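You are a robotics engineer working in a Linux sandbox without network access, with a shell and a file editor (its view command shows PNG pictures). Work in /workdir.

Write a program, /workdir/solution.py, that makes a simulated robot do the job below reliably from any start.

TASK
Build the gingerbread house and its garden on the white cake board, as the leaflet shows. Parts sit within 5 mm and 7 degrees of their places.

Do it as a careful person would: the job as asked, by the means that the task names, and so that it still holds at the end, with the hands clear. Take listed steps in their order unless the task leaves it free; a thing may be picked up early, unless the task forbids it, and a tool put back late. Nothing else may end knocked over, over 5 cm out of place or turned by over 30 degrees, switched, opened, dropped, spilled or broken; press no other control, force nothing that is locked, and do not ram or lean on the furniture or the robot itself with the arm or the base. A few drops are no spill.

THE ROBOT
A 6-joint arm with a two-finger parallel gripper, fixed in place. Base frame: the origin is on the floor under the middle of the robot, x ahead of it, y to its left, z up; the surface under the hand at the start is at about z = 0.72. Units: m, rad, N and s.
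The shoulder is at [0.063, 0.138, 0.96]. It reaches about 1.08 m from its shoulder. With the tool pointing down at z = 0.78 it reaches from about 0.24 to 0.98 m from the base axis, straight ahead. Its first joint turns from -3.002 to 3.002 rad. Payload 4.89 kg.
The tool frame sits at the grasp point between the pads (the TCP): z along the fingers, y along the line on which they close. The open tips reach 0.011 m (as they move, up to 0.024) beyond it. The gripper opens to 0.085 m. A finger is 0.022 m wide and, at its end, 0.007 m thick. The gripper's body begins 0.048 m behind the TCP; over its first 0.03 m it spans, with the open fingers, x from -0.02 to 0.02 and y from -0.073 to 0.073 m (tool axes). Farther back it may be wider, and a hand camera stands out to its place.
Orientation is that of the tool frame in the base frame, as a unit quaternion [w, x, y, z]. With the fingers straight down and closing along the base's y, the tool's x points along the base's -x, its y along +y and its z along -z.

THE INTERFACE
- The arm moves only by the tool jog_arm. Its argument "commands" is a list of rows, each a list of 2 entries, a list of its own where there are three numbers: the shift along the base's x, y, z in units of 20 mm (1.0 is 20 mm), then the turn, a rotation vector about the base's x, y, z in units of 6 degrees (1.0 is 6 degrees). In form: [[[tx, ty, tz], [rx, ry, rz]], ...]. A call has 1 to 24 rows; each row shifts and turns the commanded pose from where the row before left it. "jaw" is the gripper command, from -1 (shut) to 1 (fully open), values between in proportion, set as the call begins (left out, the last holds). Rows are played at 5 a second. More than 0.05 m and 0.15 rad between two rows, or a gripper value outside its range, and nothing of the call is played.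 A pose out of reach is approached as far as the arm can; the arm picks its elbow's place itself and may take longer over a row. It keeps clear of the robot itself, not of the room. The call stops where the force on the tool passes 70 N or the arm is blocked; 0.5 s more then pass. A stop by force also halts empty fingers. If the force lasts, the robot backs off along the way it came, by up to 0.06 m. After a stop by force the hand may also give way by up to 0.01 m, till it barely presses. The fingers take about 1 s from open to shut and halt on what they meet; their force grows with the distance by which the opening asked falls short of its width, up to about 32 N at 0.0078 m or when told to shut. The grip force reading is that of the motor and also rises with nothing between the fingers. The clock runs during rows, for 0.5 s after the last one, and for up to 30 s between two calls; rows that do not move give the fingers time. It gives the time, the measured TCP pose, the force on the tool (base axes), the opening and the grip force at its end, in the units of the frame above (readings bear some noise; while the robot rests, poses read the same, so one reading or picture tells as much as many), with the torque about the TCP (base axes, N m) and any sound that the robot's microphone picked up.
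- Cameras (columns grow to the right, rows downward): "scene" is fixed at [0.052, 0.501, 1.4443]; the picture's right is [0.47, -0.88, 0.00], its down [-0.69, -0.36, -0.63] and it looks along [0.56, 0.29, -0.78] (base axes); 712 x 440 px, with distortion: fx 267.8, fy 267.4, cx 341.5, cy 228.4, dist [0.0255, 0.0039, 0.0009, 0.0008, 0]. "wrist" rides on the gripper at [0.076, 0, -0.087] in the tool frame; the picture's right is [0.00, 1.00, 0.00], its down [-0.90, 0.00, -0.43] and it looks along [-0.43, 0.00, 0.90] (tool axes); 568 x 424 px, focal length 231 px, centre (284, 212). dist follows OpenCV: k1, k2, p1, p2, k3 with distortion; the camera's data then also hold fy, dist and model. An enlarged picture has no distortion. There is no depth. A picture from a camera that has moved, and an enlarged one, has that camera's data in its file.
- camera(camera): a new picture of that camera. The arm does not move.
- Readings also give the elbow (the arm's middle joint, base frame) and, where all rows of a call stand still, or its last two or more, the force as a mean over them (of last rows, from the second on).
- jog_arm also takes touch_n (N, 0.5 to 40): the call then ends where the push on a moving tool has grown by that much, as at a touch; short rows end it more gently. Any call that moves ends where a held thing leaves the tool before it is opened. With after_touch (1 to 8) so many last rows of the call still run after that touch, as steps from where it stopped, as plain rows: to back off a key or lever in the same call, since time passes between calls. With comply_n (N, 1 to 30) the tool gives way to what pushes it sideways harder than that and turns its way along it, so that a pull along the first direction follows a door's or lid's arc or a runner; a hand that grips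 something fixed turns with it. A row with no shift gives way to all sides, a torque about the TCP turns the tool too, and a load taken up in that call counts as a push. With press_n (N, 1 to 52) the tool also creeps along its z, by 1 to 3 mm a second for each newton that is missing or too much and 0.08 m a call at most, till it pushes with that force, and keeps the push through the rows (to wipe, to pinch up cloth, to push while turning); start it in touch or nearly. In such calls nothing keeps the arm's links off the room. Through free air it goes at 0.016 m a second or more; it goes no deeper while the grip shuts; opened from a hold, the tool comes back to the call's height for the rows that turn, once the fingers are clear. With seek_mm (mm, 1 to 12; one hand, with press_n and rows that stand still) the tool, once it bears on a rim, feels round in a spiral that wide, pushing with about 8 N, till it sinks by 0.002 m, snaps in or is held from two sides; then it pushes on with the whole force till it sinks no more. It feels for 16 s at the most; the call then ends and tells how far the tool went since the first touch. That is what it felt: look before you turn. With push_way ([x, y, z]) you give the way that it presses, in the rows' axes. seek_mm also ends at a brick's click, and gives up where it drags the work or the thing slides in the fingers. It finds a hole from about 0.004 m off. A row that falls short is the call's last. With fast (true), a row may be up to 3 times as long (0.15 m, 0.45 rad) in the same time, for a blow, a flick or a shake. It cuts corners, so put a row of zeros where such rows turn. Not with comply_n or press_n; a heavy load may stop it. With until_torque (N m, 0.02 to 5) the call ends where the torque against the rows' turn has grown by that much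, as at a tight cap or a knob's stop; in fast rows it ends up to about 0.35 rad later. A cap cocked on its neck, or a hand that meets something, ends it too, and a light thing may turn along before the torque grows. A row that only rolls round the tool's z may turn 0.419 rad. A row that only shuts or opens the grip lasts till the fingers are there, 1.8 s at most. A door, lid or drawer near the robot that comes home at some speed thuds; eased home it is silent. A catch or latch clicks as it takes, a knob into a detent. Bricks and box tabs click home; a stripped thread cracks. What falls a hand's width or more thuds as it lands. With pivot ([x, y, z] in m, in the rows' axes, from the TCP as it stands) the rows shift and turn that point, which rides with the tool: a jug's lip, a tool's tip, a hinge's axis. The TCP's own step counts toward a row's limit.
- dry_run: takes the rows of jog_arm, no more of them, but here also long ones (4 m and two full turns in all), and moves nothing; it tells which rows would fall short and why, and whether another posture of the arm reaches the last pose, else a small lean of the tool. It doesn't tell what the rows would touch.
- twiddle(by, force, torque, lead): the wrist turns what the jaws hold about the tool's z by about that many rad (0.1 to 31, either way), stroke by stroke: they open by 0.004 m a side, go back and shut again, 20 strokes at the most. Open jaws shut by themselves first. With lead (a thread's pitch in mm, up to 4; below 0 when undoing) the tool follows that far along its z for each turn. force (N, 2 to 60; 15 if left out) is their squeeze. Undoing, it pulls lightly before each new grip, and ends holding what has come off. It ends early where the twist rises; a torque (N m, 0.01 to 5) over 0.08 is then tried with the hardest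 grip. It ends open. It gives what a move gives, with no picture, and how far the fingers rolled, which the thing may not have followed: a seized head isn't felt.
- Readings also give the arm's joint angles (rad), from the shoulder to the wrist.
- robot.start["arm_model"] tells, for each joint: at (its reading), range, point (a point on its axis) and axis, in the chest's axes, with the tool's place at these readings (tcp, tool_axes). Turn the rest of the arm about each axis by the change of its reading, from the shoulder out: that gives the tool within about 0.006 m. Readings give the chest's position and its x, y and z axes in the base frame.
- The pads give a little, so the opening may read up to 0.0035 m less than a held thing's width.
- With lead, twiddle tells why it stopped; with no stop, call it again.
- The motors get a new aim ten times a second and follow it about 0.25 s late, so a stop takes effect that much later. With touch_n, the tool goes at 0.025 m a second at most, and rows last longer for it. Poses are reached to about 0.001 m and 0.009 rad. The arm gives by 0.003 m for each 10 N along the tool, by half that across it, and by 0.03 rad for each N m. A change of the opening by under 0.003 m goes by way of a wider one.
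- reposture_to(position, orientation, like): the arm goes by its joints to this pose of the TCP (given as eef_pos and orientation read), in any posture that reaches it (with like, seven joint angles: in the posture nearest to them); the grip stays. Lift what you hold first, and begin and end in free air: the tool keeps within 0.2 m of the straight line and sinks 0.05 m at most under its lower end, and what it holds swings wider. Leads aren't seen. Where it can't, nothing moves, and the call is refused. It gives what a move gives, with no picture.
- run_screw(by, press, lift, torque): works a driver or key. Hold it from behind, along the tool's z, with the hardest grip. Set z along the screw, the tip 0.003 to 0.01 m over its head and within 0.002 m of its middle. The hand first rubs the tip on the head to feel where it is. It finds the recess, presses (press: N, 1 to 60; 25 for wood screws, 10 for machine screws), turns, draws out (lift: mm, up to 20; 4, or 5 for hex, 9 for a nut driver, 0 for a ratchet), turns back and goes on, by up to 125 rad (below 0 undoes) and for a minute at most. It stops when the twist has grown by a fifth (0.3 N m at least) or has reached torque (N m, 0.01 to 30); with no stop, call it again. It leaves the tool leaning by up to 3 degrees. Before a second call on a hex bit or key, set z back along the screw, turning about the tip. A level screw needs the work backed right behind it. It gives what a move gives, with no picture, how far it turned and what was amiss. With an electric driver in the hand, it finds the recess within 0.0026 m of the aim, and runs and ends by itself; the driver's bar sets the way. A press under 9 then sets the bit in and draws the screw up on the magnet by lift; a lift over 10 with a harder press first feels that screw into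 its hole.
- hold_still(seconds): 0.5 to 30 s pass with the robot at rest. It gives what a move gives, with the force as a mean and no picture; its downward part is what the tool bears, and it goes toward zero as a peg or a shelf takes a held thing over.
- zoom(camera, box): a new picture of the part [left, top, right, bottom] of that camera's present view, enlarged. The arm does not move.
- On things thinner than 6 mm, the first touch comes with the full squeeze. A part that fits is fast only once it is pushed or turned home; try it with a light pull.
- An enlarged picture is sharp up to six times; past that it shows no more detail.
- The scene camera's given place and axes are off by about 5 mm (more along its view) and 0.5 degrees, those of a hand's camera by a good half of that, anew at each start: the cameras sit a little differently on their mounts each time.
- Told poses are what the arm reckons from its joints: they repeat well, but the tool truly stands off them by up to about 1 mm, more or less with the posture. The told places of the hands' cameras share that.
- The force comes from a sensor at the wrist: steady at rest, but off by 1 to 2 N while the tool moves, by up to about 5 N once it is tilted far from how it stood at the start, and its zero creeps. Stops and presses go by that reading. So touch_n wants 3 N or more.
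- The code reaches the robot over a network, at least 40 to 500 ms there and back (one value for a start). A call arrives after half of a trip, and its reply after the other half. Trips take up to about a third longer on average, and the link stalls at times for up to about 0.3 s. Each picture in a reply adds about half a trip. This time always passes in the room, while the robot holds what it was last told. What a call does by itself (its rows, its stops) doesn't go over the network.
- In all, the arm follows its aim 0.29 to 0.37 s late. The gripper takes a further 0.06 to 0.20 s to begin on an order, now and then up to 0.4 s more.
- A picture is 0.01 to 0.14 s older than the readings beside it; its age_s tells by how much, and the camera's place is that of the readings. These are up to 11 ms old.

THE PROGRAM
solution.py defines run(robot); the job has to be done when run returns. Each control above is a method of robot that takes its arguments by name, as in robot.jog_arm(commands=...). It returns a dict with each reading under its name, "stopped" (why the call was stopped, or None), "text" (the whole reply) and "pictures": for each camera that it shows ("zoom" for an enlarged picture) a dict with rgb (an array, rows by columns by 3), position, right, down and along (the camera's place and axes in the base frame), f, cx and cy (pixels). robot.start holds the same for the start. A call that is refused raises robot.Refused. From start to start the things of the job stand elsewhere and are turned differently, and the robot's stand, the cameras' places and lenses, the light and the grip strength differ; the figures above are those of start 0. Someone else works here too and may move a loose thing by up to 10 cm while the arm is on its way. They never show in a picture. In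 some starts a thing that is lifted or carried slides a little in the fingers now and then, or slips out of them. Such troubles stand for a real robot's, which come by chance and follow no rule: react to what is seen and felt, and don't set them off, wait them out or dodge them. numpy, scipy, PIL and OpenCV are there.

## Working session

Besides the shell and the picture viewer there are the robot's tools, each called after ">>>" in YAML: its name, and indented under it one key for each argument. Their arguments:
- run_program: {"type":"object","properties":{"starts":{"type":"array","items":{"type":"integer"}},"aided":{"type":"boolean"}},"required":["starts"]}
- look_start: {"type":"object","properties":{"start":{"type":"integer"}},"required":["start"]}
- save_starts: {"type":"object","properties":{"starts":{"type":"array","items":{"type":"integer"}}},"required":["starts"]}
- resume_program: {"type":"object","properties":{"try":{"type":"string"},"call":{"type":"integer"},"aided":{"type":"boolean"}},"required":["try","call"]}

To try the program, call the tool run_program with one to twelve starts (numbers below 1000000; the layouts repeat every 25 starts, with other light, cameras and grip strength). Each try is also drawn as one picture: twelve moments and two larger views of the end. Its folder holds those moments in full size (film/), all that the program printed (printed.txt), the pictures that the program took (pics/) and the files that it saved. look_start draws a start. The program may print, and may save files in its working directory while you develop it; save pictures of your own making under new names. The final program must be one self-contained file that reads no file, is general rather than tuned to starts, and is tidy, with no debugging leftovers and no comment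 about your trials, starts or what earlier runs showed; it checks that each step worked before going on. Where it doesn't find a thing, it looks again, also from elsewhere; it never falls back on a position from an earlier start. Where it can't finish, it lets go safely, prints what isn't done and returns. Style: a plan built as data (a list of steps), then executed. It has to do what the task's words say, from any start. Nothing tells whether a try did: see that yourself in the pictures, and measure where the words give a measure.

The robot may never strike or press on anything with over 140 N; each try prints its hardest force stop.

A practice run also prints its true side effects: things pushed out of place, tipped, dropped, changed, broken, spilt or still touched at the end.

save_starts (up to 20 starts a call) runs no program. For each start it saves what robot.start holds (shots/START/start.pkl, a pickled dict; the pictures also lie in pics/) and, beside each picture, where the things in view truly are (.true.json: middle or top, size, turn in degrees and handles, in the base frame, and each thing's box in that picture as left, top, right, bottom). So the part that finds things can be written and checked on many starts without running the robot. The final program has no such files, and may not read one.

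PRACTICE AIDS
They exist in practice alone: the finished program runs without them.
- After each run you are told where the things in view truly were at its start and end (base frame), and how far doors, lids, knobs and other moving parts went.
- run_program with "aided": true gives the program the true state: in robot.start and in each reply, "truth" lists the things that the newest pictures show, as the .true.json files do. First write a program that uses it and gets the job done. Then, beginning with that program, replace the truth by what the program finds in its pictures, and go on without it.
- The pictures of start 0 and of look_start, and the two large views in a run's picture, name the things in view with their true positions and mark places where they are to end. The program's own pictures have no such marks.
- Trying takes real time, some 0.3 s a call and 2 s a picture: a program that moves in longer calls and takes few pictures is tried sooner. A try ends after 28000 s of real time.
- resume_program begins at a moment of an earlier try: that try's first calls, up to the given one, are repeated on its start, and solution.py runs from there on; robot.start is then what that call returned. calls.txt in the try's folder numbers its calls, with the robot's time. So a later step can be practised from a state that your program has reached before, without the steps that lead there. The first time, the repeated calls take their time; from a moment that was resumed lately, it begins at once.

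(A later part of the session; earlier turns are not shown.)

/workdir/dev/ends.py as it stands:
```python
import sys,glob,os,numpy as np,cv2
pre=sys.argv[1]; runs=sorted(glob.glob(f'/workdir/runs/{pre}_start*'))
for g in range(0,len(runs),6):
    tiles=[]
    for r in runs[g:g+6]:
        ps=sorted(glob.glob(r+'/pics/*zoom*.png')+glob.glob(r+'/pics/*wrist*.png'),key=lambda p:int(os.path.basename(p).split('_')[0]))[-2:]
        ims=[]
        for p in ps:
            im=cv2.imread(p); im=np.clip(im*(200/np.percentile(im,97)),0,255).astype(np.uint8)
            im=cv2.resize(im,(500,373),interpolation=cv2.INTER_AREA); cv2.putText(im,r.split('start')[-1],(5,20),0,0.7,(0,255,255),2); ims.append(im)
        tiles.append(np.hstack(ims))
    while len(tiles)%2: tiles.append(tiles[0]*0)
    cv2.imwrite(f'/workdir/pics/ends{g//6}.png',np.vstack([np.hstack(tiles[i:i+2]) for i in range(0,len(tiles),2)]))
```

>>> run_program:
  starts: [700,704,706,707,709,711,713,714,715,716,717,722]

```text
start 700: the program ran to its end; ended at 1192 s after 575 calls; force stops 0; side effects: none; picture: runs/036_start700/film.png
truly, at the start (base frame, m): slotted cake board middle [0.48, 0.476, 0.729], turned -43.0 degrees; gingerbread gable middle [0.235, 0.709, 0.781], turned -45.0 degrees; gingerbread wall middle [0.172, 0.665, 0.759], turned -45.0 degrees; gingerbread roof middle [0.622, 0.259, 0.738], turned -45.0 degrees; gingerbread fence middle [0.13, 0.615, 0.751], turned -45.0 degrees; tree biscuit foot middle [0.333, 0.609, 0.762], turned -45.0 degrees; tree biscuit tip middle [0.672, 0.365, 0.766], turned -45.0 degrees; pink lollipop middle [0.837, 0.357, 0.727], turned -18.0 degrees; gingerbread gable middle [0.288, 0.762, 0.781], turned -45.0 degrees; gingerbread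 wall middle [0.257, 0.58, 0.759], turned -45.0 degrees; gingerbread roof middle [0.702, 0.18, 0.738], turned -45.0 degrees; gingerbread fence middle [0.208, 0.537, 0.751], turned -45.0 degrees; tree biscuit foot middle [0.387, 0.662, 0.762], turned -45.0 degrees; tree biscuit tip middle [0.73, 0.307, 0.766], turned -45.0 degrees; pink lollipop middle [0.812, 0.093, 0.727], turned -56.0 degrees; gingerbread chimney middle [0.879, 0.298, 0.741], turned 143.0 degrees
truly, at the end (base frame, m): slotted cake board middle [0.48, 0.476, 0.729], turned -43.0 degrees; gingerbread gable middle [0.533, 0.533, 0.777], turned 138.0 degrees; gingerbread wall middle [0.538, 0.47, 0.755], turned 48.0 degrees; gingerbread roof middle [0.477, 0.525, 0.813], turned -42.0 degrees; gingerbread fence middle [0.481, 0.35, 0.747], turned 138.0 degrees; tree biscuit foot middle [0.382, 0.525, 0.759], turned 138.0 degrees; tree biscuit tip middle [0.382, 0.525, 0.776], turned 48.0 degrees; pink lollipop middle [0.613, 0.455, 0.761], turned 129.0 degrees; gingerbread gable middle [0.474, 0.468, 0.778], turned 137.0 degrees; gingerbread wall middle [0.469, 0.533, 0.755], turned -133.0 degrees; gingerbread roof middle [0.53, 0.478, 0.813], turned -42.0 degrees; gingerbread fence middle [0.355, 0.465, 0.747], turned 137.0 degrees; tree biscuit foot middle [0.538, 0.382, 0.759], turned 138.0 degrees; tree biscuit tip middle [0.538, 0.382, 0.776], turned 48.0 degrees; pink lollipop middle [0.448, 0.606, 0.761], turned 128.0 degrees; gingerbread chimney middle [0.504, 0.501, 0.848], turned 138.0 degrees
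The house and its garden are built.

start 704: the program ran to its end; ended at 1509 s after 659 calls; force stops 0; side effects: none; picture: runs/036_start704/film.png
truly, at the start (base frame, m): slotted cake board middle [0.537, 0.53, 0.729], turned -45.0 degrees; gingerbread gable middle [0.311, 0.787, 0.781], turned -49.0 degrees; gingerbread wall middle [0.246, 0.748, 0.759], turned -49.0 degrees; gingerbread roof middle [0.682, 0.356, 0.738], turned 153.0 degrees; gingerbread fence middle [0.201, 0.701, 0.751], turned -49.0 degrees; tree biscuit foot middle [0.403, 0.682, 0.762], turned -49.0 degrees; tree biscuit tip middle [0.742, 0.445, 0.766], turned -45.0 degrees; pink lollipop middle [0.746, 0.149, 0.732], turned 30.0 degrees; gingerbread gable middle [0.368, 0.836, 0.781], turned -49.0 degrees; gingerbread wall middle [0.325, 0.657, 0.759], turned -49.0 degrees; gingerbread roof middle [0.855, 0.197, 0.736], turned -138.0 degrees; gingerbread fence middle [0.273, 0.618, 0.751], turned -49.0 degrees; tree biscuit foot middle [0.46, 0.731, 0.762], turned -49.0 degrees; tree biscuit tip middle [0.8, 0.387, 0.766], turned -45.0 degrees; pink lollipop middle [0.728, 0.066, 0.727], turned 58.0 degrees; gingerbread chimney middle [0.977, 0.319, 0.741], turned -47.0 degrees
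truly, at the end (base frame, m): slotted cake board middle [0.537, 0.53, 0.729], turned -45.0 degrees; gingerbread gable middle [0.593, 0.585, 0.777], turned 135.0 degrees; gingerbread wall middle [0.596, 0.522, 0.755], turned 45.0 degrees; gingerbread roof middle [0.537, 0.579, 0.813], turned -45.0 degrees; gingerbread fence middle [0.533, 0.405, 0.747], turned 135.0 degrees; tree biscuit foot middle [0.441, 0.584, 0.759], turned -45.0 degrees; tree biscuit tip middle [0.442, 0.584, 0.776], turned 45.0 degrees; pink lollipop middle [0.67, 0.507, 0.761], turned 128.0 degrees; gingerbread gable middle [0.532, 0.524, 0.777], turned 135.0 degrees; gingerbread wall middle [0.529, 0.589, 0.755], turned -135.0 degrees; gingerbread roof middle [0.587, 0.53, 0.813], turned 135.0 degrees; gingerbread fence middle [0.412, 0.526, 0.747], turned 135.0 degrees; tree biscuit foot middle [0.591, 0.434, 0.759], turned 135.0 degrees; tree biscuit tip middle [0.591, 0.434, 0.776], turned 45.0 degrees; pink lollipop middle [0.511, 0.662, 0.761], turned 162.0 degrees; gingerbread chimney middle [0.568, 0.56, 0.848], turned -45.0 degrees
The house and its garden are built.

start 706: the program ran to its end; ended at 1080 s after 578 calls; force stops 0; side effects: none; picture: runs/036_start706/film.png
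truly, at the start (base frame, m): slotted cake board middle [0.564, 0.401, 0.729], turned -45.0 degrees; gingerbread gable middle [0.307, 0.657, 0.781], turned -44.0 degrees; gingerbread wall middle [0.245, 0.613, 0.759], turned -44.0 degrees; gingerbread roof middle [1.029, 0.28, 0.729], turned -170.0 degrees; gingerbread fence middle [0.204, 0.563, 0.751], turned -44.0 degrees; tree biscuit foot middle [0.407, 0.56, 0.762], turned -44.0 degrees; tree biscuit tip middle [0.742, 0.304, 0.766], turned -45.0 degrees; pink lollipop middle [0.841, 0.098, 0.734], turned -132.0 degrees; gingerbread gable middle [0.359, 0.711, 0.781], turned -44.0 degrees; gingerbread wall middle [0.331, 0.529, 0.759], turned -44.0 degrees; gingerbread roof middle [0.712, 0.108, 0.738], turned 1.0 degrees; gingerbread fence middle [0.283, 0.486, 0.751], turned -44.0 degrees; tree biscuit foot middle [0.46, 0.614, 0.762], turned -44.0 degrees; tree biscuit tip middle [0.8, 0.246, 0.766], turned -45.0 degrees; pink lollipop middle [0.788, 0.028, 0.732], turned 154.0 degrees; gingerbread chimney middle [0.788, -0.101, 0.741], turned -139.0 degrees
truly, at the end (base frame, m): slotted cake board middle [0.564, 0.401, 0.729], turned -45.0 degrees; gingerbread gable middle [0.619, 0.456, 0.777], turned 135.0 degrees; gingerbread wall middle [0.622, 0.393, 0.755], turned 45.0 degrees; gingerbread roof middle [0.613, 0.401, 0.813], turned 135.0 degrees; gingerbread fence middle [0.558, 0.276, 0.747], turned 135.0 degrees; tree biscuit foot middle [0.468, 0.456, 0.759], turned 135.0 degrees; tree biscuit tip middle [0.468, 0.456, 0.776], turned 45.0 degrees; pink lollipop middle [0.695, 0.375, 0.761], turned 133.0 degrees; gingerbread gable middle [0.558, 0.396, 0.777], turned 135.0 degrees; gingerbread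 wall middle [0.556, 0.46, 0.755], turned -135.0 degrees; gingerbread roof middle [0.564, 0.452, 0.813], turned 135.0 degrees; gingerbread fence middle [0.438, 0.397, 0.747], turned 135.0 degrees; tree biscuit foot middle [0.617, 0.305, 0.759], turned 135.0 degrees; tree biscuit tip middle [0.616, 0.305, 0.776], turned 45.0 degrees; pink lollipop middle [0.538, 0.536, 0.761], turned 144.0 degrees; gingerbread chimney middle [0.589, 0.427, 0.848], turned 135.0 degrees
The house and its garden are built.

start 707: the program ran to its end; ended at 1166 s after 562 calls; force stops 0; side effects: none; picture: runs/036_start707/film.png
truly, at the start (base frame, m): slotted cake board middle [0.421, 0.562, 0.729], turned -44.0 degrees; gingerbread gable middle [0.193, 0.818, 0.781], turned -45.0 degrees; gingerbread wall middle [0.131, 0.774, 0.759], turned -45.0 degrees; gingerbread roof middle [0.655, 0.207, 0.738], turned -53.0 degrees; gingerbread fence middle [0.088, 0.725, 0.751], turned -45.0 degrees; tree biscuit foot middle [0.292, 0.719, 0.762], turned -45.0 degrees; tree biscuit tip middle [0.636, 0.481, 0.766], turned -45.0 degrees; pink lollipop middle [0.63, 0.085, 0.727], turned -163.0 degrees; gingerbread gable middle [0.246, 0.871, 0.781], turned -45.0 degrees; gingerbread wall middle [0.216, 0.689, 0.759], turned -45.0 degrees; gingerbread roof middle [0.888, 0.471, 0.729], turned 136.0 degrees; gingerbread fence middle [0.166, 0.647, 0.751], turned -45.0 degrees; tree biscuit foot middle [0.345, 0.772, 0.762], turned -45.0 degrees; tree biscuit tip middle [0.694, 0.423, 0.766], turned -45.0 degrees; pink lollipop middle [0.582, 0.483, 0.732], turned -28.0 degrees; gingerbread chimney middle [0.67, 0.359, 0.75], turned 85.0 degrees
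truly, at the end (base frame, m): slotted cake board middle [0.421, 0.562, 0.729], turned -44.0 degrees; gingerbread gable middle [0.475, 0.618, 0.777], turned 136.0 degrees; gingerbread roof middle [0.419, 0.611, 0.813], turned 136.0 degrees; gingerbread fence middle [0.419, 0.437, 0.747], turned 136.0 degrees; tree biscuit foot middle [0.324, 0.614, 0.759], turned -44.0 degrees; tree biscuit tip middle [0.323, 0.614, 0.776], turned 46.0 degrees; pink lollipop middle [0.393, 0.696, 0.761], turned 128.0 degrees; gingerbread gable middle [0.414, 0.555, 0.778], turned 136.0 degrees; gingerbread roof middle [0.471, 0.563, 0.813], turned 136.0 degrees; gingerbread fence middle [0.296, 0.555, 0.747], turned -44.0 degrees; tree biscuit foot middle [0.477, 0.467, 0.759], turned 136.0 degrees; tree biscuit tip middle [0.477, 0.467, 0.776], turned 46.0 degrees; pink lollipop middle [0.553, 0.539, 0.761], turned 136.0 degrees; gingerbread chimney middle [0.445, 0.587, 0.848], turned -44.0 degrees; red gumdrop middle [0.37, 0.541, 0.743], turned 93.0 degrees; yellow gumdrop middle [0.402, 0.511, 0.743], turned -102.0 degrees
The house and its garden are built.

start 709: the program ran to its end; ended at 1238 s after 625 calls; force stops 0; side effects: none; picture: runs/036_start709/film.png
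truly, at the start (base frame, m): slotted cake board middle [0.405, 0.396, 0.729], turned 131.0 degrees; gingerbread gable middle [0.19, 0.691, 0.781], turned -42.0 degrees; gingerbread wall middle [0.13, 0.644, 0.759], turned -42.0 degrees; gingerbread roof middle [0.915, 0.241, 0.729], turned 152.0 degrees; gingerbread fence middle [0.089, 0.593, 0.751], turned -42.0 degrees; tree biscuit foot middle [0.293, 0.596, 0.762], turned -42.0 degrees; tree biscuit tip middle [0.636, 0.339, 0.766], turned -45.0 degrees; pink lollipop middle [0.589, 0.003, 0.731], turned 154.0 degrees; gingerbread gable middle [0.241, 0.746, 0.781], turned -42.0 degrees; gingerbread wall middle [0.218, 0.563, 0.759], turned -42.0 degrees; gingerbread roof middle [0.645, 0.147, 0.738], turned 60.0 degrees; gingerbread fence middle [0.171, 0.519, 0.751], turned -42.0 degrees; tree biscuit foot middle [0.344, 0.651, 0.762], turned -42.0 degrees; tree biscuit tip middle [0.694, 0.281, 0.766], turned -45.0 degrees; pink lollipop middle [0.53, 0.194, 0.736], turned 28.0 degrees; gingerbread chimney middle [0.503, 0.144, 0.75], turned 116.0 degrees
truly, at the end (base frame, m): slotted cake board middle [0.405, 0.396, 0.729], turned 131.0 degrees; gingerbread gable middle [0.344, 0.344, 0.778], turned 131.0 degrees; gingerbread wall middle [0.347, 0.408, 0.755], turned -139.0 degrees; gingerbread roof middle [0.356, 0.401, 0.813], turned -49.0 degrees; gingerbread fence middle [0.419, 0.521, 0.747], turned -49.0 degrees; tree biscuit foot middle [0.497, 0.336, 0.759], turned 131.0 degrees; tree biscuit tip middle [0.497, 0.336, 0.776], turned 41.0 degrees; pink lollipop middle [0.275, 0.432, 0.761], turned 77.0 degrees; gingerbread gable middle [0.411, 0.402, 0.777], turned 131.0 degrees; gingerbread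 wall middle [0.409, 0.338, 0.755], turned 41.0 degrees; gingerbread roof middle [0.403, 0.348, 0.813], turned -49.0 degrees; gingerbread fence middle [0.53, 0.392, 0.747], turned 131.0 degrees; tree biscuit foot middle [0.358, 0.496, 0.759], turned -49.0 degrees; tree biscuit tip middle [0.358, 0.496, 0.776], turned 41.0 degrees; pink lollipop middle [0.419, 0.263, 0.761], turned -148.0 degrees; gingerbread chimney middle [0.379, 0.374, 0.848], turned 131.0 degrees
The house and its garden are built.

start 711: the program ran to its end; ended at 1310 s after 586 calls; force stops 0; side effects: none; picture: runs/036_start711/film.png
truly, at the start (base frame, m): slotted cake board middle [0.538, 0.541, 0.729], turned -40.0 degrees; gingerbread gable middle [0.293, 0.793, 0.781], turned -46.0 degrees; gingerbread wall middle [0.23, 0.75, 0.759], turned -46.0 degrees; gingerbread roof middle [0.611, 0.28, 0.738], turned -109.0 degrees; gingerbread fence middle [0.187, 0.701, 0.751], turned -46.0 degrees; tree biscuit foot middle [0.391, 0.693, 0.762], turned -46.0 degrees; tree biscuit tip middle [0.733, 0.451, 0.766], turned -43.0 degrees; pink lollipop middle [0.926, 0.328, 0.727], turned -169.0 degrees; gingerbread gable middle [0.347, 0.845, 0.781], turned -46.0 degrees; gingerbread wall middle [0.314, 0.664, 0.759], turned -46.0 degrees; gingerbread roof middle [0.839, 0.122, 0.729], turned -119.0 degrees; gingerbread fence middle [0.264, 0.622, 0.751], turned -46.0 degrees; tree biscuit foot middle [0.445, 0.745, 0.762], turned -46.0 degrees; tree biscuit tip middle [0.792, 0.395, 0.766], turned -43.0 degrees; pink lollipop middle [0.706, 0.143, 0.732], turned 5.0 degrees; gingerbread chimney middle [0.988, 0.306, 0.741], turned 60.0 degrees
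truly, at the end (base frame, m): slotted cake board middle [0.538, 0.541, 0.729], turned -40.0 degrees; gingerbread gable middle [0.587, 0.601, 0.777], turned 140.0 degrees; gingerbread wall middle [0.596, 0.537, 0.755], turned 50.0 degrees; gingerbread roof middle [0.533, 0.591, 0.813], turned -40.0 degrees; gingerbread fence middle [0.543, 0.416, 0.747], turned 140.0 degrees; tree biscuit foot middle [0.437, 0.586, 0.759], turned 140.0 degrees; tree biscuit tip middle [0.437, 0.586, 0.776], turned 50.0 degrees; pink lollipop middle [0.672, 0.526, 0.761], turned 168.0 degrees; gingerbread gable middle [0.531, 0.534, 0.778], turned 140.0 degrees; gingerbread wall middle [0.524, 0.598, 0.755], turned -130.0 degrees; gingerbread roof middle [0.587, 0.545, 0.813], turned -40.0 degrees; gingerbread fence middle [0.413, 0.525, 0.747], turned 140.0 degrees; tree biscuit foot middle [0.599, 0.45, 0.759], turned 140.0 degrees; tree biscuit tip middle [0.599, 0.45, 0.776], turned 50.0 degrees; pink lollipop middle [0.498, 0.668, 0.761], turned -157.0 degrees; gingerbread chimney middle [0.56, 0.569, 0.848], turned 140.0 degrees
The house and its garden are built.

start 713: the program ran to its end; ended at 1349 s after 610 calls; force stops 0; side effects: none; picture: runs/036_start713/film.png
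truly, at the start (base frame, m): slotted cake board middle [0.502, 0.495, 0.729], turned -45.0 degrees; gingerbread gable middle [0.252, 0.759, 0.781], turned -43.0 degrees; gingerbread wall middle [0.191, 0.713, 0.759], turned -43.0 degrees; gingerbread roof middle [0.681, 0.322, 0.738], turned 138.0 degrees; gingerbread fence middle [0.15, 0.663, 0.751], turned -43.0 degrees; tree biscuit foot middle [0.353, 0.663, 0.762], turned -43.0 degrees; tree biscuit tip middle [0.707, 0.41, 0.766], turned -45.0 degrees; pink lollipop middle [0.965, 0.265, 0.727], turned -101.0 degrees; gingerbread gable middle [0.303, 0.813, 0.781], turned -43.0 degrees; gingerbread wall middle [0.278, 0.631, 0.759], turned -43.0 degrees; gingerbread roof middle [0.626, 0.182, 0.738], turned -118.0 degrees; gingerbread fence middle [0.23, 0.587, 0.751], turned -43.0 degrees; tree biscuit foot middle [0.405, 0.717, 0.762], turned -43.0 degrees; tree biscuit tip middle [0.765, 0.352, 0.766], turned -45.0 degrees; pink lollipop middle [0.715, 0.448, 0.731], turned -172.0 degrees; gingerbread chimney middle [0.853, 0.115, 0.741], turned 104.0 degrees
truly, at the end (base frame, m): slotted cake board middle [0.502, 0.495, 0.729], turned -45.0 degrees; gingerbread gable middle [0.557, 0.55, 0.777], turned 135.0 degrees; gingerbread wall middle [0.56, 0.487, 0.755], turned 45.0 degrees; gingerbread roof middle [0.552, 0.494, 0.813], turned -45.0 degrees; gingerbread fence middle [0.497, 0.37, 0.747], turned 135.0 degrees; tree biscuit foot middle [0.406, 0.549, 0.759], turned -45.0 degrees; tree biscuit tip middle [0.406, 0.549, 0.776], turned 45.0 degrees; pink lollipop middle [0.636, 0.47, 0.761], turned 126.0 degrees; gingerbread gable middle [0.495, 0.488, 0.778], turned 135.0 degrees; gingerbread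 wall middle [0.494, 0.553, 0.755], turned -135.0 degrees; gingerbread roof middle [0.503, 0.545, 0.813], turned -45.0 degrees; gingerbread fence middle [0.377, 0.49, 0.747], turned 135.0 degrees; tree biscuit foot middle [0.556, 0.399, 0.759], turned 135.0 degrees; tree biscuit tip middle [0.556, 0.399, 0.776], turned 44.0 degrees; pink lollipop middle [0.476, 0.63, 0.761], turned 147.0 degrees; gingerbread chimney middle [0.527, 0.52, 0.848], turned 135.0 degrees
The house and its garden are built.

start 714: the program ran to its end; ended at 1274 s after 550 calls; force stops 0; side effects: none; picture: runs/036_start714/film.png
truly, at the start (base frame, m): slotted cake board middle [0.471, 0.471, 0.729], turned -41.0 degrees; gingerbread gable middle [0.233, 0.724, 0.781], turned -43.0 degrees; gingerbread wall middle [0.172, 0.679, 0.759], turned -43.0 degrees; gingerbread roof middle [0.583, 0.263, 0.738], turned 148.0 degrees; gingerbread fence middle [0.131, 0.628, 0.751], turned -43.0 degrees; tree biscuit foot middle [0.335, 0.629, 0.762], turned -43.0 degrees; tree biscuit tip middle [0.657, 0.358, 0.766], turned -44.0 degrees; pink lollipop middle [0.682, 0.178, 0.736], turned -171.0 degrees; gingerbread gable middle [0.284, 0.779, 0.781], turned -43.0 degrees; gingerbread wall middle [0.259, 0.597, 0.759], turned -43.0 degrees; gingerbread roof middle [0.73, 0.042, 0.735], turned -170.0 degrees; gingerbread fence middle [0.211, 0.553, 0.751], turned -43.0 degrees; tree biscuit foot middle [0.386, 0.683, 0.762], turned -43.0 degrees; tree biscuit tip middle [0.716, 0.301, 0.766], turned -44.0 degrees; pink lollipop middle [0.607, 0.098, 0.736], turned -123.0 degrees; gingerbread chimney middle [1.041, 0.235, 0.741], turned 44.0 degrees
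truly, at the end (base frame, m): slotted cake board middle [0.471, 0.471, 0.729], turned -41.0 degrees; gingerbread gable middle [0.523, 0.531, 0.777], turned 139.0 degrees; gingerbread wall middle [0.53, 0.467, 0.755], turned 49.0 degrees; gingerbread roof middle [0.468, 0.522, 0.813], turned -41.0 degrees; gingerbread fence middle [0.475, 0.346, 0.747], turned 139.0 degrees; tree biscuit foot middle [0.372, 0.519, 0.759], turned 139.0 degrees; tree biscuit tip middle [0.372, 0.519, 0.776], turned 49.0 degrees; pink lollipop middle [0.606, 0.456, 0.761], turned 116.0 degrees; gingerbread gable middle [0.466, 0.466, 0.777], turned 139.0 degrees; gingerbread wall middle [0.459, 0.529, 0.755], turned -131.0 degrees; gingerbread roof middle [0.761, 0.001, 0.729], turned -171.0 degrees; gingerbread fence middle [0.346, 0.458, 0.747], turned 139.0 degrees; tree biscuit foot middle [0.531, 0.379, 0.759], turned 139.0 degrees; tree biscuit tip middle [0.531, 0.38, 0.776], turned 49.0 degrees; pink lollipop middle [0.436, 0.603, 0.761], turned 129.0 degrees; gingerbread chimney middle [1.041, 0.235, 0.741], turned 44.0 degrees
Not done: right roof (no part for it can be found and reached).
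Not done: chimney (what goes under it is not there).

start 715: the program ran to its end; ended at 1387 s after 633 calls; force stops 0; side effects: none; picture: runs/036_start715/film.png
truly, at the start (base frame, m): slotted cake board middle [0.537, 0.399, 0.729], turned -46.0 degrees; gingerbread gable middle [0.299, 0.641, 0.781], turned -45.0 degrees; gingerbread wall middle [0.237, 0.598, 0.759], turned -45.0 degrees; gingerbread roof middle [0.668, 0.206, 0.738], turned 30.0 degrees; gingerbread fence middle [0.194, 0.548, 0.751], turned -45.0 degrees; tree biscuit foot middle [0.398, 0.542, 0.762], turned -45.0 degrees; tree biscuit tip middle [0.742, 0.304, 0.766], turned -45.0 degrees; pink lollipop middle [0.888, 0.108, 0.727], turned -23.0 degrees; gingerbread gable middle [0.352, 0.694, 0.781], turned -45.0 degrees; gingerbread wall middle [0.322, 0.513, 0.759], turned -45.0 degrees; gingerbread roof middle [0.791, -0.065, 0.729], turned -140.0 degrees; gingerbread fence middle [0.272, 0.47, 0.751], turned -45.0 degrees; tree biscuit foot middle [0.451, 0.595, 0.762], turned -45.0 degrees; tree biscuit tip middle [0.8, 0.246, 0.766], turned -45.0 degrees; pink lollipop middle [0.836, 0.322, 0.727], turned 30.0 degrees; gingerbread chimney middle [0.946, 0.109, 0.741], turned -164.0 degrees
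truly, at the end (base frame, m): slotted cake board middle [0.537, 0.399, 0.729], turned -46.0 degrees; gingerbread gable middle [0.593, 0.454, 0.777], turned 134.0 degrees; gingerbread wall middle [0.594, 0.39, 0.755], turned -136.0 degrees; gingerbread roof middle [0.537, 0.449, 0.813], turned 134.0 degrees; gingerbread fence middle [0.53, 0.274, 0.747], turned 134.0 degrees; tree biscuit foot middle [0.441, 0.454, 0.759], turned 134.0 degrees; tree biscuit tip middle [0.441, 0.455, 0.776], turned 44.0 degrees; pink lollipop middle [0.512, 0.532, 0.761], turned 142.0 degrees; gingerbread gable middle [0.53, 0.392, 0.778], turned 134.0 degrees; gingerbread wall middle [0.529, 0.457, 0.755], turned -136.0 degrees; gingerbread roof middle [0.586, 0.398, 0.813], turned 134.0 degrees; gingerbread fence middle [0.411, 0.396, 0.747], turned 134.0 degrees; tree biscuit foot middle [0.589, 0.302, 0.759], turned 134.0 degrees; tree biscuit tip middle [0.589, 0.302, 0.776], turned 44.0 degrees; pink lollipop middle [0.669, 0.374, 0.761], turned 126.0 degrees; gingerbread chimney middle [0.562, 0.424, 0.848], turned 134.0 degrees
The house and its garden are built.

start 716: the program ran to its end; ended at 1240 s after 576 calls; force stops 0; side effects: none; picture: runs/036_start716/film.png
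truly, at the start (base frame, m): slotted cake board middle [0.338, 0.463, 0.729], turned -46.0 degrees; gingerbread gable middle [0.09, 0.73, 0.781], turned -41.0 degrees; gingerbread wall middle [0.031, 0.681, 0.759], turned -41.0 degrees; gingerbread roof middle [0.531, 0.235, 0.738], turned 138.0 degrees; gingerbread fence middle [-0.007, 0.629, 0.751], turned -41.0 degrees; tree biscuit foot middle [0.196, 0.638, 0.762], turned -41.0 degrees; tree biscuit tip middle [0.53, 0.375, 0.766], turned -45.0 degrees; pink lollipop middle [0.669, 0.114, 0.727], turned 8.0 degrees; gingerbread gable middle [0.139, 0.787, 0.781], turned -41.0 degrees; gingerbread wall middle [0.122, 0.603, 0.759], turned -41.0 degrees; gingerbread roof middle [0.785, 0.304, 0.729], turned 172.0 degrees; gingerbread fence middle [0.076, 0.557, 0.751], turned -41.0 degrees; tree biscuit foot middle [0.245, 0.695, 0.762], turned -41.0 degrees; tree biscuit tip middle [0.588, 0.317, 0.766], turned -45.0 degrees; pink lollipop middle [0.626, 0.382, 0.727], turned 158.0 degrees; gingerbread chimney middle [0.258, 0.297, 0.741], turned -122.0 degrees
truly, at the end (base frame, m): slotted cake board middle [0.338, 0.463, 0.729], turned -46.0 degrees; gingerbread gable middle [0.394, 0.517, 0.777], turned -46.0 degrees; gingerbread roof middle [0.338, 0.512, 0.813], turned 134.0 degrees; gingerbread fence middle [0.33, 0.338, 0.747], turned 134.0 degrees; tree biscuit foot middle [0.243, 0.519, 0.759], turned -46.0 degrees; tree biscuit tip middle [0.243, 0.519, 0.776], turned 44.0 degrees; pink lollipop middle [0.314, 0.595, 0.761], turned 143.0 degrees; gingerbread gable middle [0.332, 0.458, 0.777], turned -46.0 degrees; gingerbread wall middle [0.331, 0.522, 0.755], turned -136.0 degrees; gingerbread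 roof middle [0.388, 0.462, 0.813], turned 134.0 degrees; gingerbread fence middle [0.213, 0.461, 0.747], turned -47.0 degrees; tree biscuit foot middle [0.39, 0.366, 0.759], turned 134.0 degrees; tree biscuit tip middle [0.39, 0.366, 0.776], turned 44.0 degrees; pink lollipop middle [0.468, 0.436, 0.761], turned -172.0 degrees; gingerbread chimney middle [0.363, 0.487, 0.848], turned -46.0 degrees; red gumdrop middle [0.286, 0.444, 0.743], turned 131.0 degrees
The house and its garden are built.

start 717: the program ran to its end; ended at 1232 s after 652 calls; force stops 0; side effects: none; picture: runs/036_start717/film.png
truly, at the start (base frame, m): slotted cake board middle [0.433, 0.437, 0.729], turned -140.0 degrees; gingerbread gable middle [0.228, 0.712, 0.781], turned -45.0 degrees; gingerbread wall middle [0.166, 0.668, 0.759], turned -45.0 degrees; gingerbread roof middle [0.997, 0.245, 0.729], turned -21.0 degrees; gingerbread fence middle [0.124, 0.619, 0.751], turned -45.0 degrees; tree biscuit foot middle [0.327, 0.613, 0.762], turned -45.0 degrees; tree biscuit tip middle [0.672, 0.375, 0.766], turned -45.0 degrees; pink lollipop middle [0.588, 0.102, 0.732], turned 111.0 degrees; gingerbread gable middle [0.281, 0.765, 0.781], turned -45.0 degrees; gingerbread wall middle [0.251, 0.583, 0.759], turned -45.0 degrees; gingerbread roof middle [0.701, 0.19, 0.738], turned -45.0 degrees; gingerbread fence middle [0.202, 0.541, 0.751], turned -45.0 degrees; tree biscuit foot middle [0.38, 0.666, 0.762], turned -45.0 degrees; tree biscuit tip middle [0.73, 0.317, 0.766], turned -45.0 degrees; pink lollipop middle [0.616, 0.349, 0.732], turned -136.0 degrees; gingerbread chimney middle [0.653, 0.261, 0.75], turned 120.0 degrees
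truly, at the end (base frame, m): slotted cake board middle [0.433, 0.437, 0.729], turned -140.0 degrees; gingerbread gable middle [0.485, 0.376, 0.778], turned -140.0 degrees; gingerbread wall middle [0.42, 0.38, 0.755], turned -50.0 degrees; gingerbread roof middle [0.429, 0.387, 0.813], turned -140.0 degrees; gingerbread fence middle [0.309, 0.453, 0.747], turned -140.0 degrees; tree biscuit foot middle [0.495, 0.528, 0.759], turned -140.0 degrees; tree biscuit tip middle [0.496, 0.528, 0.776], turned -50.0 degrees; pink lollipop middle [0.567, 0.455, 0.761], turned 167.0 degrees; gingerbread gable middle [0.428, 0.444, 0.777], turned -140.0 degrees; gingerbread wall middle [0.492, 0.441, 0.755], turned 130.0 degrees; gingerbread roof middle [0.482, 0.434, 0.813], turned 40.0 degrees; gingerbread fence middle [0.439, 0.562, 0.747], turned -140.0 degrees; tree biscuit foot middle [0.333, 0.392, 0.759], turned -140.0 degrees; tree biscuit tip middle [0.334, 0.392, 0.776], turned -50.0 degrees; pink lollipop middle [0.396, 0.308, 0.761], turned 31.0 degrees; gingerbread chimney middle [0.456, 0.41, 0.848], turned -140.0 degrees
The house and its garden are built.

start 722: the program ran to its end; ended at 1228 s after 551 calls; force stops 0; side effects: none; picture: runs/036_start722/film.png
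truly, at the start (base frame, m): slotted cake board middle [0.414, 0.419, 0.729], turned 26.0 degrees; gingerbread gable middle [0.193, 0.677, 0.781], turned -45.0 degrees; gingerbread wall middle [0.131, 0.633, 0.759], turned -45.0 degrees; gingerbread roof middle [0.837, 0.283, 0.729], turned -160.0 degrees; gingerbread fence middle [0.088, 0.583, 0.751], turned -45.0 degrees; tree biscuit foot middle [0.292, 0.578, 0.762], turned -45.0 degrees; tree biscuit tip middle [0.636, 0.339, 0.766], turned -45.0 degrees; pink lollipop middle [0.477, 0.205, 0.735], turned 16.0 degrees; gingerbread gable middle [0.246, 0.73, 0.781], turned -45.0 degrees; gingerbread wall middle [0.216, 0.548, 0.759], turned -45.0 degrees; gingerbread roof middle [0.665, 0.155, 0.738], turned -45.0 degrees; gingerbread fence middle [0.166, 0.506, 0.751], turned -45.0 degrees; tree biscuit foot middle [0.345, 0.631, 0.762], turned -45.0 degrees; tree biscuit tip middle [0.694, 0.281, 0.766], turned -45.0 degrees; pink lollipop middle [0.642, 0.402, 0.727], turned -71.0 degrees; gingerbread chimney middle [0.539, 0.223, 0.75], turned 1.0 degrees
truly, at the end (base frame, m): slotted cake board middle [0.414, 0.419, 0.729], turned 26.0 degrees; gingerbread gable middle [0.379, 0.488, 0.777], turned -153.0 degrees; gingerbread wall middle [0.441, 0.471, 0.755], turned 116.0 degrees; gingerbread roof middle [0.43, 0.465, 0.813], turned -153.0 degrees; gingerbread fence middle [0.532, 0.374, 0.747], turned -154.0 degrees; tree biscuit foot middle [0.333, 0.344, 0.759], turned -154.0 degrees; tree biscuit tip middle [0.332, 0.344, 0.776], turned 116.0 degrees; pink lollipop middle [0.279, 0.438, 0.761], turned 72.0 degrees; gingerbread gable middle [0.418, 0.411, 0.777], turned -154.0 degrees;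 gingerbread wall middle [0.357, 0.429, 0.755], turned -64.0 degrees; gingerbread roof middle [0.367, 0.433, 0.813], turned 27.0 degrees; gingerbread fence middle [0.38, 0.298, 0.747], turned -153.0 degrees; tree biscuit foot middle [0.522, 0.439, 0.759], turned -154.0 degrees; tree biscuit tip middle [0.522, 0.439, 0.776], turned 116.0 degrees; pink lollipop middle [0.482, 0.538, 0.761], turned -107.0 degrees; gingerbread chimney middle [0.399, 0.449, 0.848], turned 27.0 degrees
The house and its garden are built.
```

```bash
cd /workdir; cp solution.py old/solution_036_pure.py; mkdir -p old/src_036; cp src/*.py old/src_036/; cat runs/036_start714/printed.txt; ls runs/036_start714 runs/036_start714/film; ls runs/036_start714/pics | wc -l; python3 dev/ends.py 036; head -c 1500 runs/036_start714/calls.txt
```

```text
Not done: right roof (no part for it can be found and reached).
Not done: chimney (what goes under it is not there).
runs/036_start714:
calls.txt
film
film.png
pics
printed.txt
solution.py

runs/036_start714/film:
00_0s.png
01_40s.png
02_88s.png
03_131s.png
04_188s.png
05_268s.png
06_437s.png
07_625s.png
08_820s.png
09_961s.png
10_1122s.png
11_1274s.png
258
1 3.2 s jog_arm
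2 3.4 s camera
3 5.9 s jog_arm
4 6.2 s camera
5 8.7 s jog_arm
6 8.8 s camera
7 11.3 s jog_arm
8 11.5 s camera
9 19.8 s jog_arm
10 19.9 s zoom
11 22.7 s jog_arm
12 22.8 s zoom
13 25.6 s jog_arm
14 25.8 s zoom
15 28.6 s jog_arm
16 28.7 s zoom
17 31.4 s jog_arm
18 31.6 s zoom
19 40.3 s jog_arm
20 40.4 s zoom
21 43.0 s jog_arm
22 43.1 s zoom
23 46.5 s jog_arm
24 46.7 s zoom
25 49.2 s jog_arm
26 49.4 s zoom
27 51.5 s jog_arm
28 51.6 s zoom
29 54.2 s jog_arm
30 54.3 s zoom
31 56.7 s jog_arm
32 56.8 s zoom
33 73.7 s jog_arm
34 73.8 s zoom
35 77.0 s jog_arm
36 78.4 s jog_arm
37 81.6 s jog_arm
38 81.7 s zoom
39 82.8 s jog_arm
40 86.2 s jog_arm
41 87.7 s jog_arm
42 90.1 s jog_arm
43 96.1 s jog_arm
44 98.9 s jog_arm
45 99.1 s zoom
46 101.4 s jog_arm
47 101.6 s zoom
48 104.1 s jog_arm
49 105.7 s jog_arm
50 107.3 s jog_arm
51 108.9 s jog_arm
52 111.1 s jog_arm
53 114.7 s jog_arm
54 117.5 s jog_arm
55 118.7 s jog_arm
56 120.9 s jog_arm
57 125.0 s jog_arm
58 127.0 s jog_arm
59 127.2 s zoom
60 130.5 s jog_arm
61 130.7 s zoom
62 133.9 s jog_arm
63 135.3 s jog_arm
64 138.5 s jog_arm
65 138.7 s zoom
66 139.8 s jog_arm
67 143.2 s jog_arm
68 144.3 s jog_arm
69 146.8 s jog_arm
70 153.0 s jog_arm
71 155.8 s jog_arm
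72 155.9 s zoom
73 158.3 s jog_arm
74 158.4 s zoom
75 160.6 s jog_arm
76 162.2 s jog_arm
77 163.7 s jog_arm
78 165.9 s jog_arm
79 169.6 s jog_arm
80 172.3 s jog_arm
81 173.7 s jog_arm
82 175.9 s jog_arm
83 180.1 s jog_arm
84 182.1 s jog_arm
85 182.2 s zoom
86 185.0 s jog_
```

View /workdir/runs/036_start714/film.png

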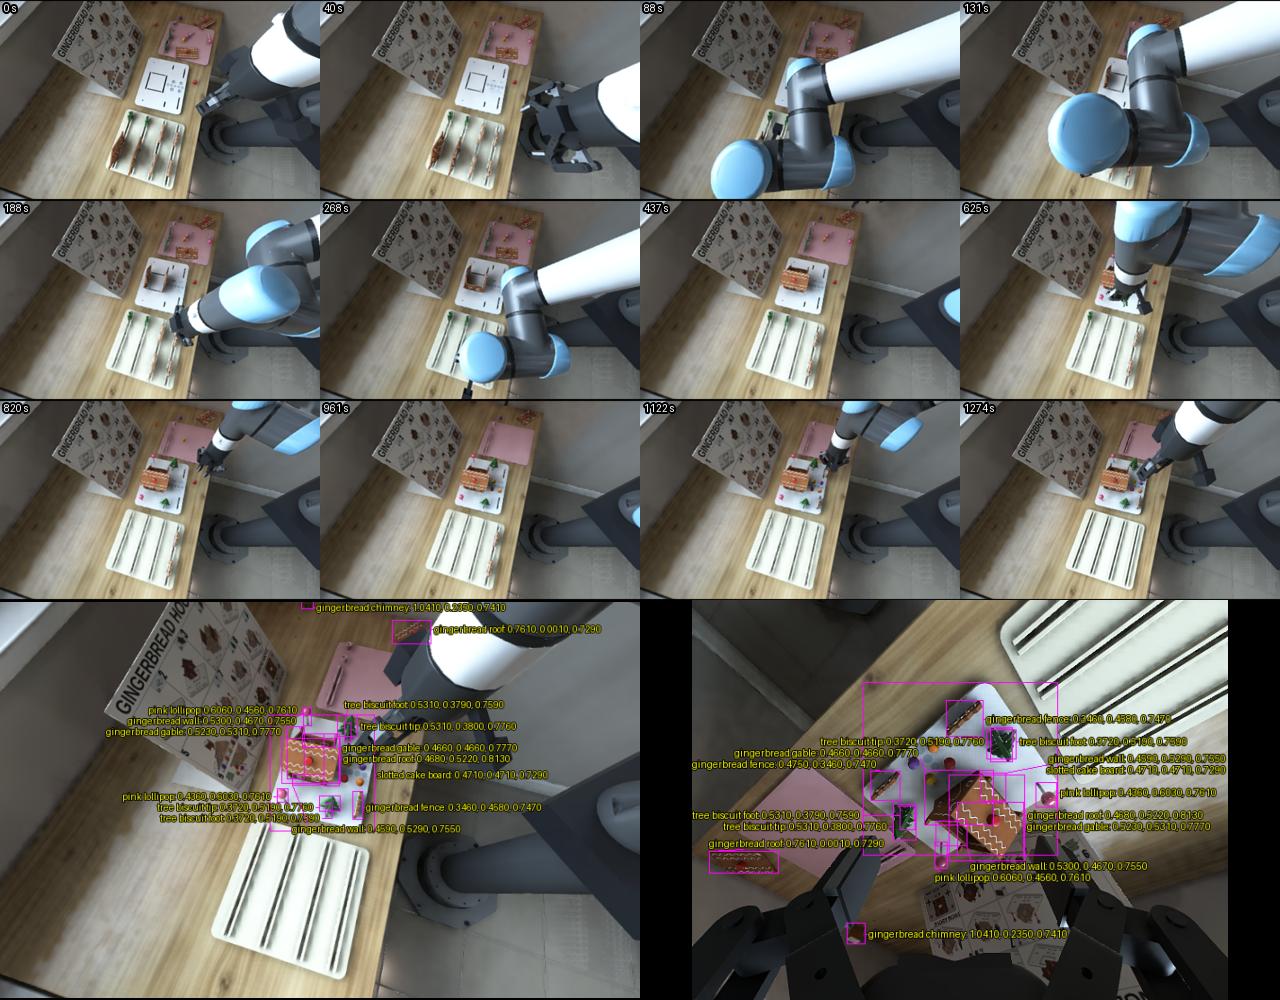

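```bash
cd /workdir; sed -n 150,260p runs/036_start714/calls.txt | awk '{printf "%s:%s:%s ", $1,$2,$4}'; echo; ls runs/036_start714/pics | tr '\n' ' ' | head -c 3000
```

```text
150:321.1:jog_arm 151:323.1:jog_arm 152:323.3:zoom 153:327.6:jog_arm 154:327.7:zoom 155:333.4:jog_arm 156:335.0:jog_arm 157:338.5:jog_arm 158:338.6:zoom 159:339.7:jog_arm 160:341.9:jog_arm 161:343.5:jog_arm 162:345.6:jog_arm 163:351.6:jog_arm 164:354.6:jog_arm 165:354.7:zoom 166:356.7:jog_arm 167:358.3:jog_arm 168:361.5:jog_arm 169:363.0:jog_arm 170:364.4:jog_arm 171:366.0:jog_arm 172:370.1:jog_arm 173:371.9:jog_arm 174:372.1:zoom 175:376.4:jog_arm 176:376.6:zoom 177:381.3:jog_arm 178:382.9:jog_arm 179:384.4:jog_arm 180:384.5:zoom 181:386.2:jog_arm 182:388.0:jog_arm 183:388.1:zoom 184:391.4:jog_arm 185:391.5:zoom 186:396.4:jog_arm 187:396.6:zoom 188:400.6:jog_arm 189:400.7:zoom 190:403.9:jog_arm 191:404.0:zoom 192:406.3:jog_arm 193:406.4:zoom 194:437.5:jog_arm 195:437.6:zoom 196:468.7:jog_arm 197:468.8:zoom 198:501.1:jog_arm 199:501.2:zoom 200:504.5:jog_arm 201:504.6:zoom 202:507.8:jog_arm 203:509.4:jog_arm 204:514.5:jog_arm 205:514.6:zoom 206:515.7:jog_arm 207:517.9:jog_arm 208:519.4:jog_arm 209:521.2:jog_arm 210:527.1:jog_arm 211:528.9:jog_arm 212:529.0:zoom 213:532.1:jog_arm 214:532.2:zoom 215:533.8:jog_arm 216:535.4:jog_arm 217:538.6:jog_arm 218:541.6:jog_arm 219:543.0:jog_arm 220:544.6:jog_arm 221:546.3:jog_arm 222:548.1:jog_arm 223:548.3:zoom 224:552.3:jog_arm 225:552.5:zoom 226:555.7:jog_arm 227:555.8:zoom 228:559.3:jog_arm 229:560.9:jog_arm 230:564.6:jog_arm 231:564.7:zoom 232:565.9:jog_arm 233:568.1:jog_arm 234:570.0:jog_arm 235:571.9:jog_arm 236:577.7:jog_arm 237:579.1:jog_arm 238:579.2:zoom 239:582.2:jog_arm 240:582.4:zoom 241:583.9:jog_arm 242:585.5:jog_arm 243:587.1:jog_arm 244:590.3:jog_arm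 245:593.2:jog_arm 246:594.5:jog_arm 247:596.1:jog_arm 248:597.8:jog_arm 249:599.6:jog_arm 250:599.7:zoom 251:602.9:jog_arm 252:603.0:zoom 253:606.0:jog_arm 254:607.9:jog_arm 255:611.3:jog_arm 256:611.5:zoom 257:612.6:jog_arm 258:615.6:jog_arm 259:617.0:jog_arm 260:619.3:jog_arm 
000_scene.json 000_scene.png 000_wrist.json 000_wrist.png 002_wrist.json 002_wrist.png 005_wrist.json 005_wrist.png 007_wrist.json 007_wrist.png 010_wrist.json 010_wrist.png 013_zoom.json 013_zoom.png 015_zoom.json 015_zoom.png 018_zoom.json 018_zoom.png 020_zoom.json 020_zoom.png 023_zoom.json 023_zoom.png 026_zoom.json 026_zoom.png 028_zoom.json 028_zoom.png 031_zoom.json 031_zoom.png 033_zoom.json 033_zoom.png 035_zoom.json 035_zoom.png 038_zoom.json 038_zoom.png 041_zoom.json 041_zoom.png 044_zoom.json 044_zoom.png 049_zoom.json 049_zoom.png 058_zoom.json 058_zoom.png 061_zoom.json 061_zoom.png 076_zoom.json 076_zoom.png 079_zoom.json 079_zoom.png 084_zoom.json 084_zoom.png 093_zoom.json 093_zoom.png 095_zoom.json 095_zoom.png 108_zoom.json 108_zoom.png 110_zoom.json 110_zoom.png 115_zoom.json 115_zoom.png 122_zoom.json 122_zoom.png 124_zoom.json 124_zoom.png 146_zoom.json 146_zoom.png 149_zoom.json 149_zoom.png 153_zoom.json 153_zoom.png 160_zoom.json 160_zoom.png 162_zoom.json 162_zoom.png 185_zoom.json 185_zoom.png 187_zoom.json 187_zoom.png 192_zoom.json 192_zoom.png 200_zoom.json 200_zoom.png 210_zoom.json 210_zoom.png 212_zoom.json 212_zoom.png 216_zoom.json 216_zoom.png 219_zoom.json 219_zoom.png 222_zoom.json 222_zoom.png 224_zoom.json 224_zoom.png 226_zoom.json 226_zoom.png 228_zoom.json 228_zoom.png 230_zoom.json 230_zoom.png 233_zoom.json 233_zoom.png 236_zoom.json 236_zoom.png 239_zoom.json 239_zoom.png 241_zoom.json 241_zoom.png 245_zoom.json 245_zoom.png 253_zoom.json 253_zoom.png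 255_zoom.json 255_zoom.png 264_zoom.json 264_zoom.png 266_zoom.json 266_zoom.png 268_zoom.json 268_zoom.png 273_zoom.json 273_zoom.png 280_zoom.json 280_zoom.png 282_zoom.json 282_zoom.png 293_zoom.json 293_zoom.png 295_zoom.json 295_zoom.png 299_zoom.json 299_zoom.png 307_zoom.json 307_zoom.png 309_zoom.json 309_zoom.png 317_zoom.json 317_zoom.png 319_zoom.json 319_zoom.png 324_zoom.json 324_zoom.png 331_zoom.json 331_zoom.png 333_zoom.json 333_zoom.png 344_zoom.json 344_zoom.png 346_zoom.json 346_zoom.png 350_zoom.json 350_zoom.png 356_zoom.json 356_zoom.png 358_zoom.json 358_zoom.png 368_zoom.json 368_zoom.png 370_zoom.json 370_zoom.png 374_zoom.json 374_zoom.png 380_zoom.json 380_zoom.png 383_zoom.json 383_zoom.png 394_zoom.json 394_zoom.png 396_zoom.json 396_zoom.png 398_zoom.json 398_zoom.png 403_zoom.json 403_zoom.png 409_zoom.json 409_zoom.png 411_zoom.json 411_zoom.png 423_zoom.json 423_zoom.png 425_zoom.json 425_zoom.png 428_zoom.json 428_zoom.png 432_zoom.json 432_zoom.png 438_zoom.json 438_zoom.png 440_zoom.json 440_zoom.png 449_zoom.json 449_zoom.png 451_zoom.json 451_zoom.png 454_zoom.json 454_zoom.png 458_zoom.json 458_zoom.png 464_zoom.json 464_zoom.png 466_zoom.json 466_zoom.png 474_zoom.json 474_zoom.png 476_zoom.json 476_zoom.png 478_zoom.json 478_zoom.png 483_zoom.json 483_zoom.png 489_zoom.json 489_zoom.png 491_zoom.json 491_zoom.png 499_zoom.json 499_zoom.png 501_zoom.json 501_zoom.png 505_zoom.json 505_zoom.png 513_zoom.json 513_
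```

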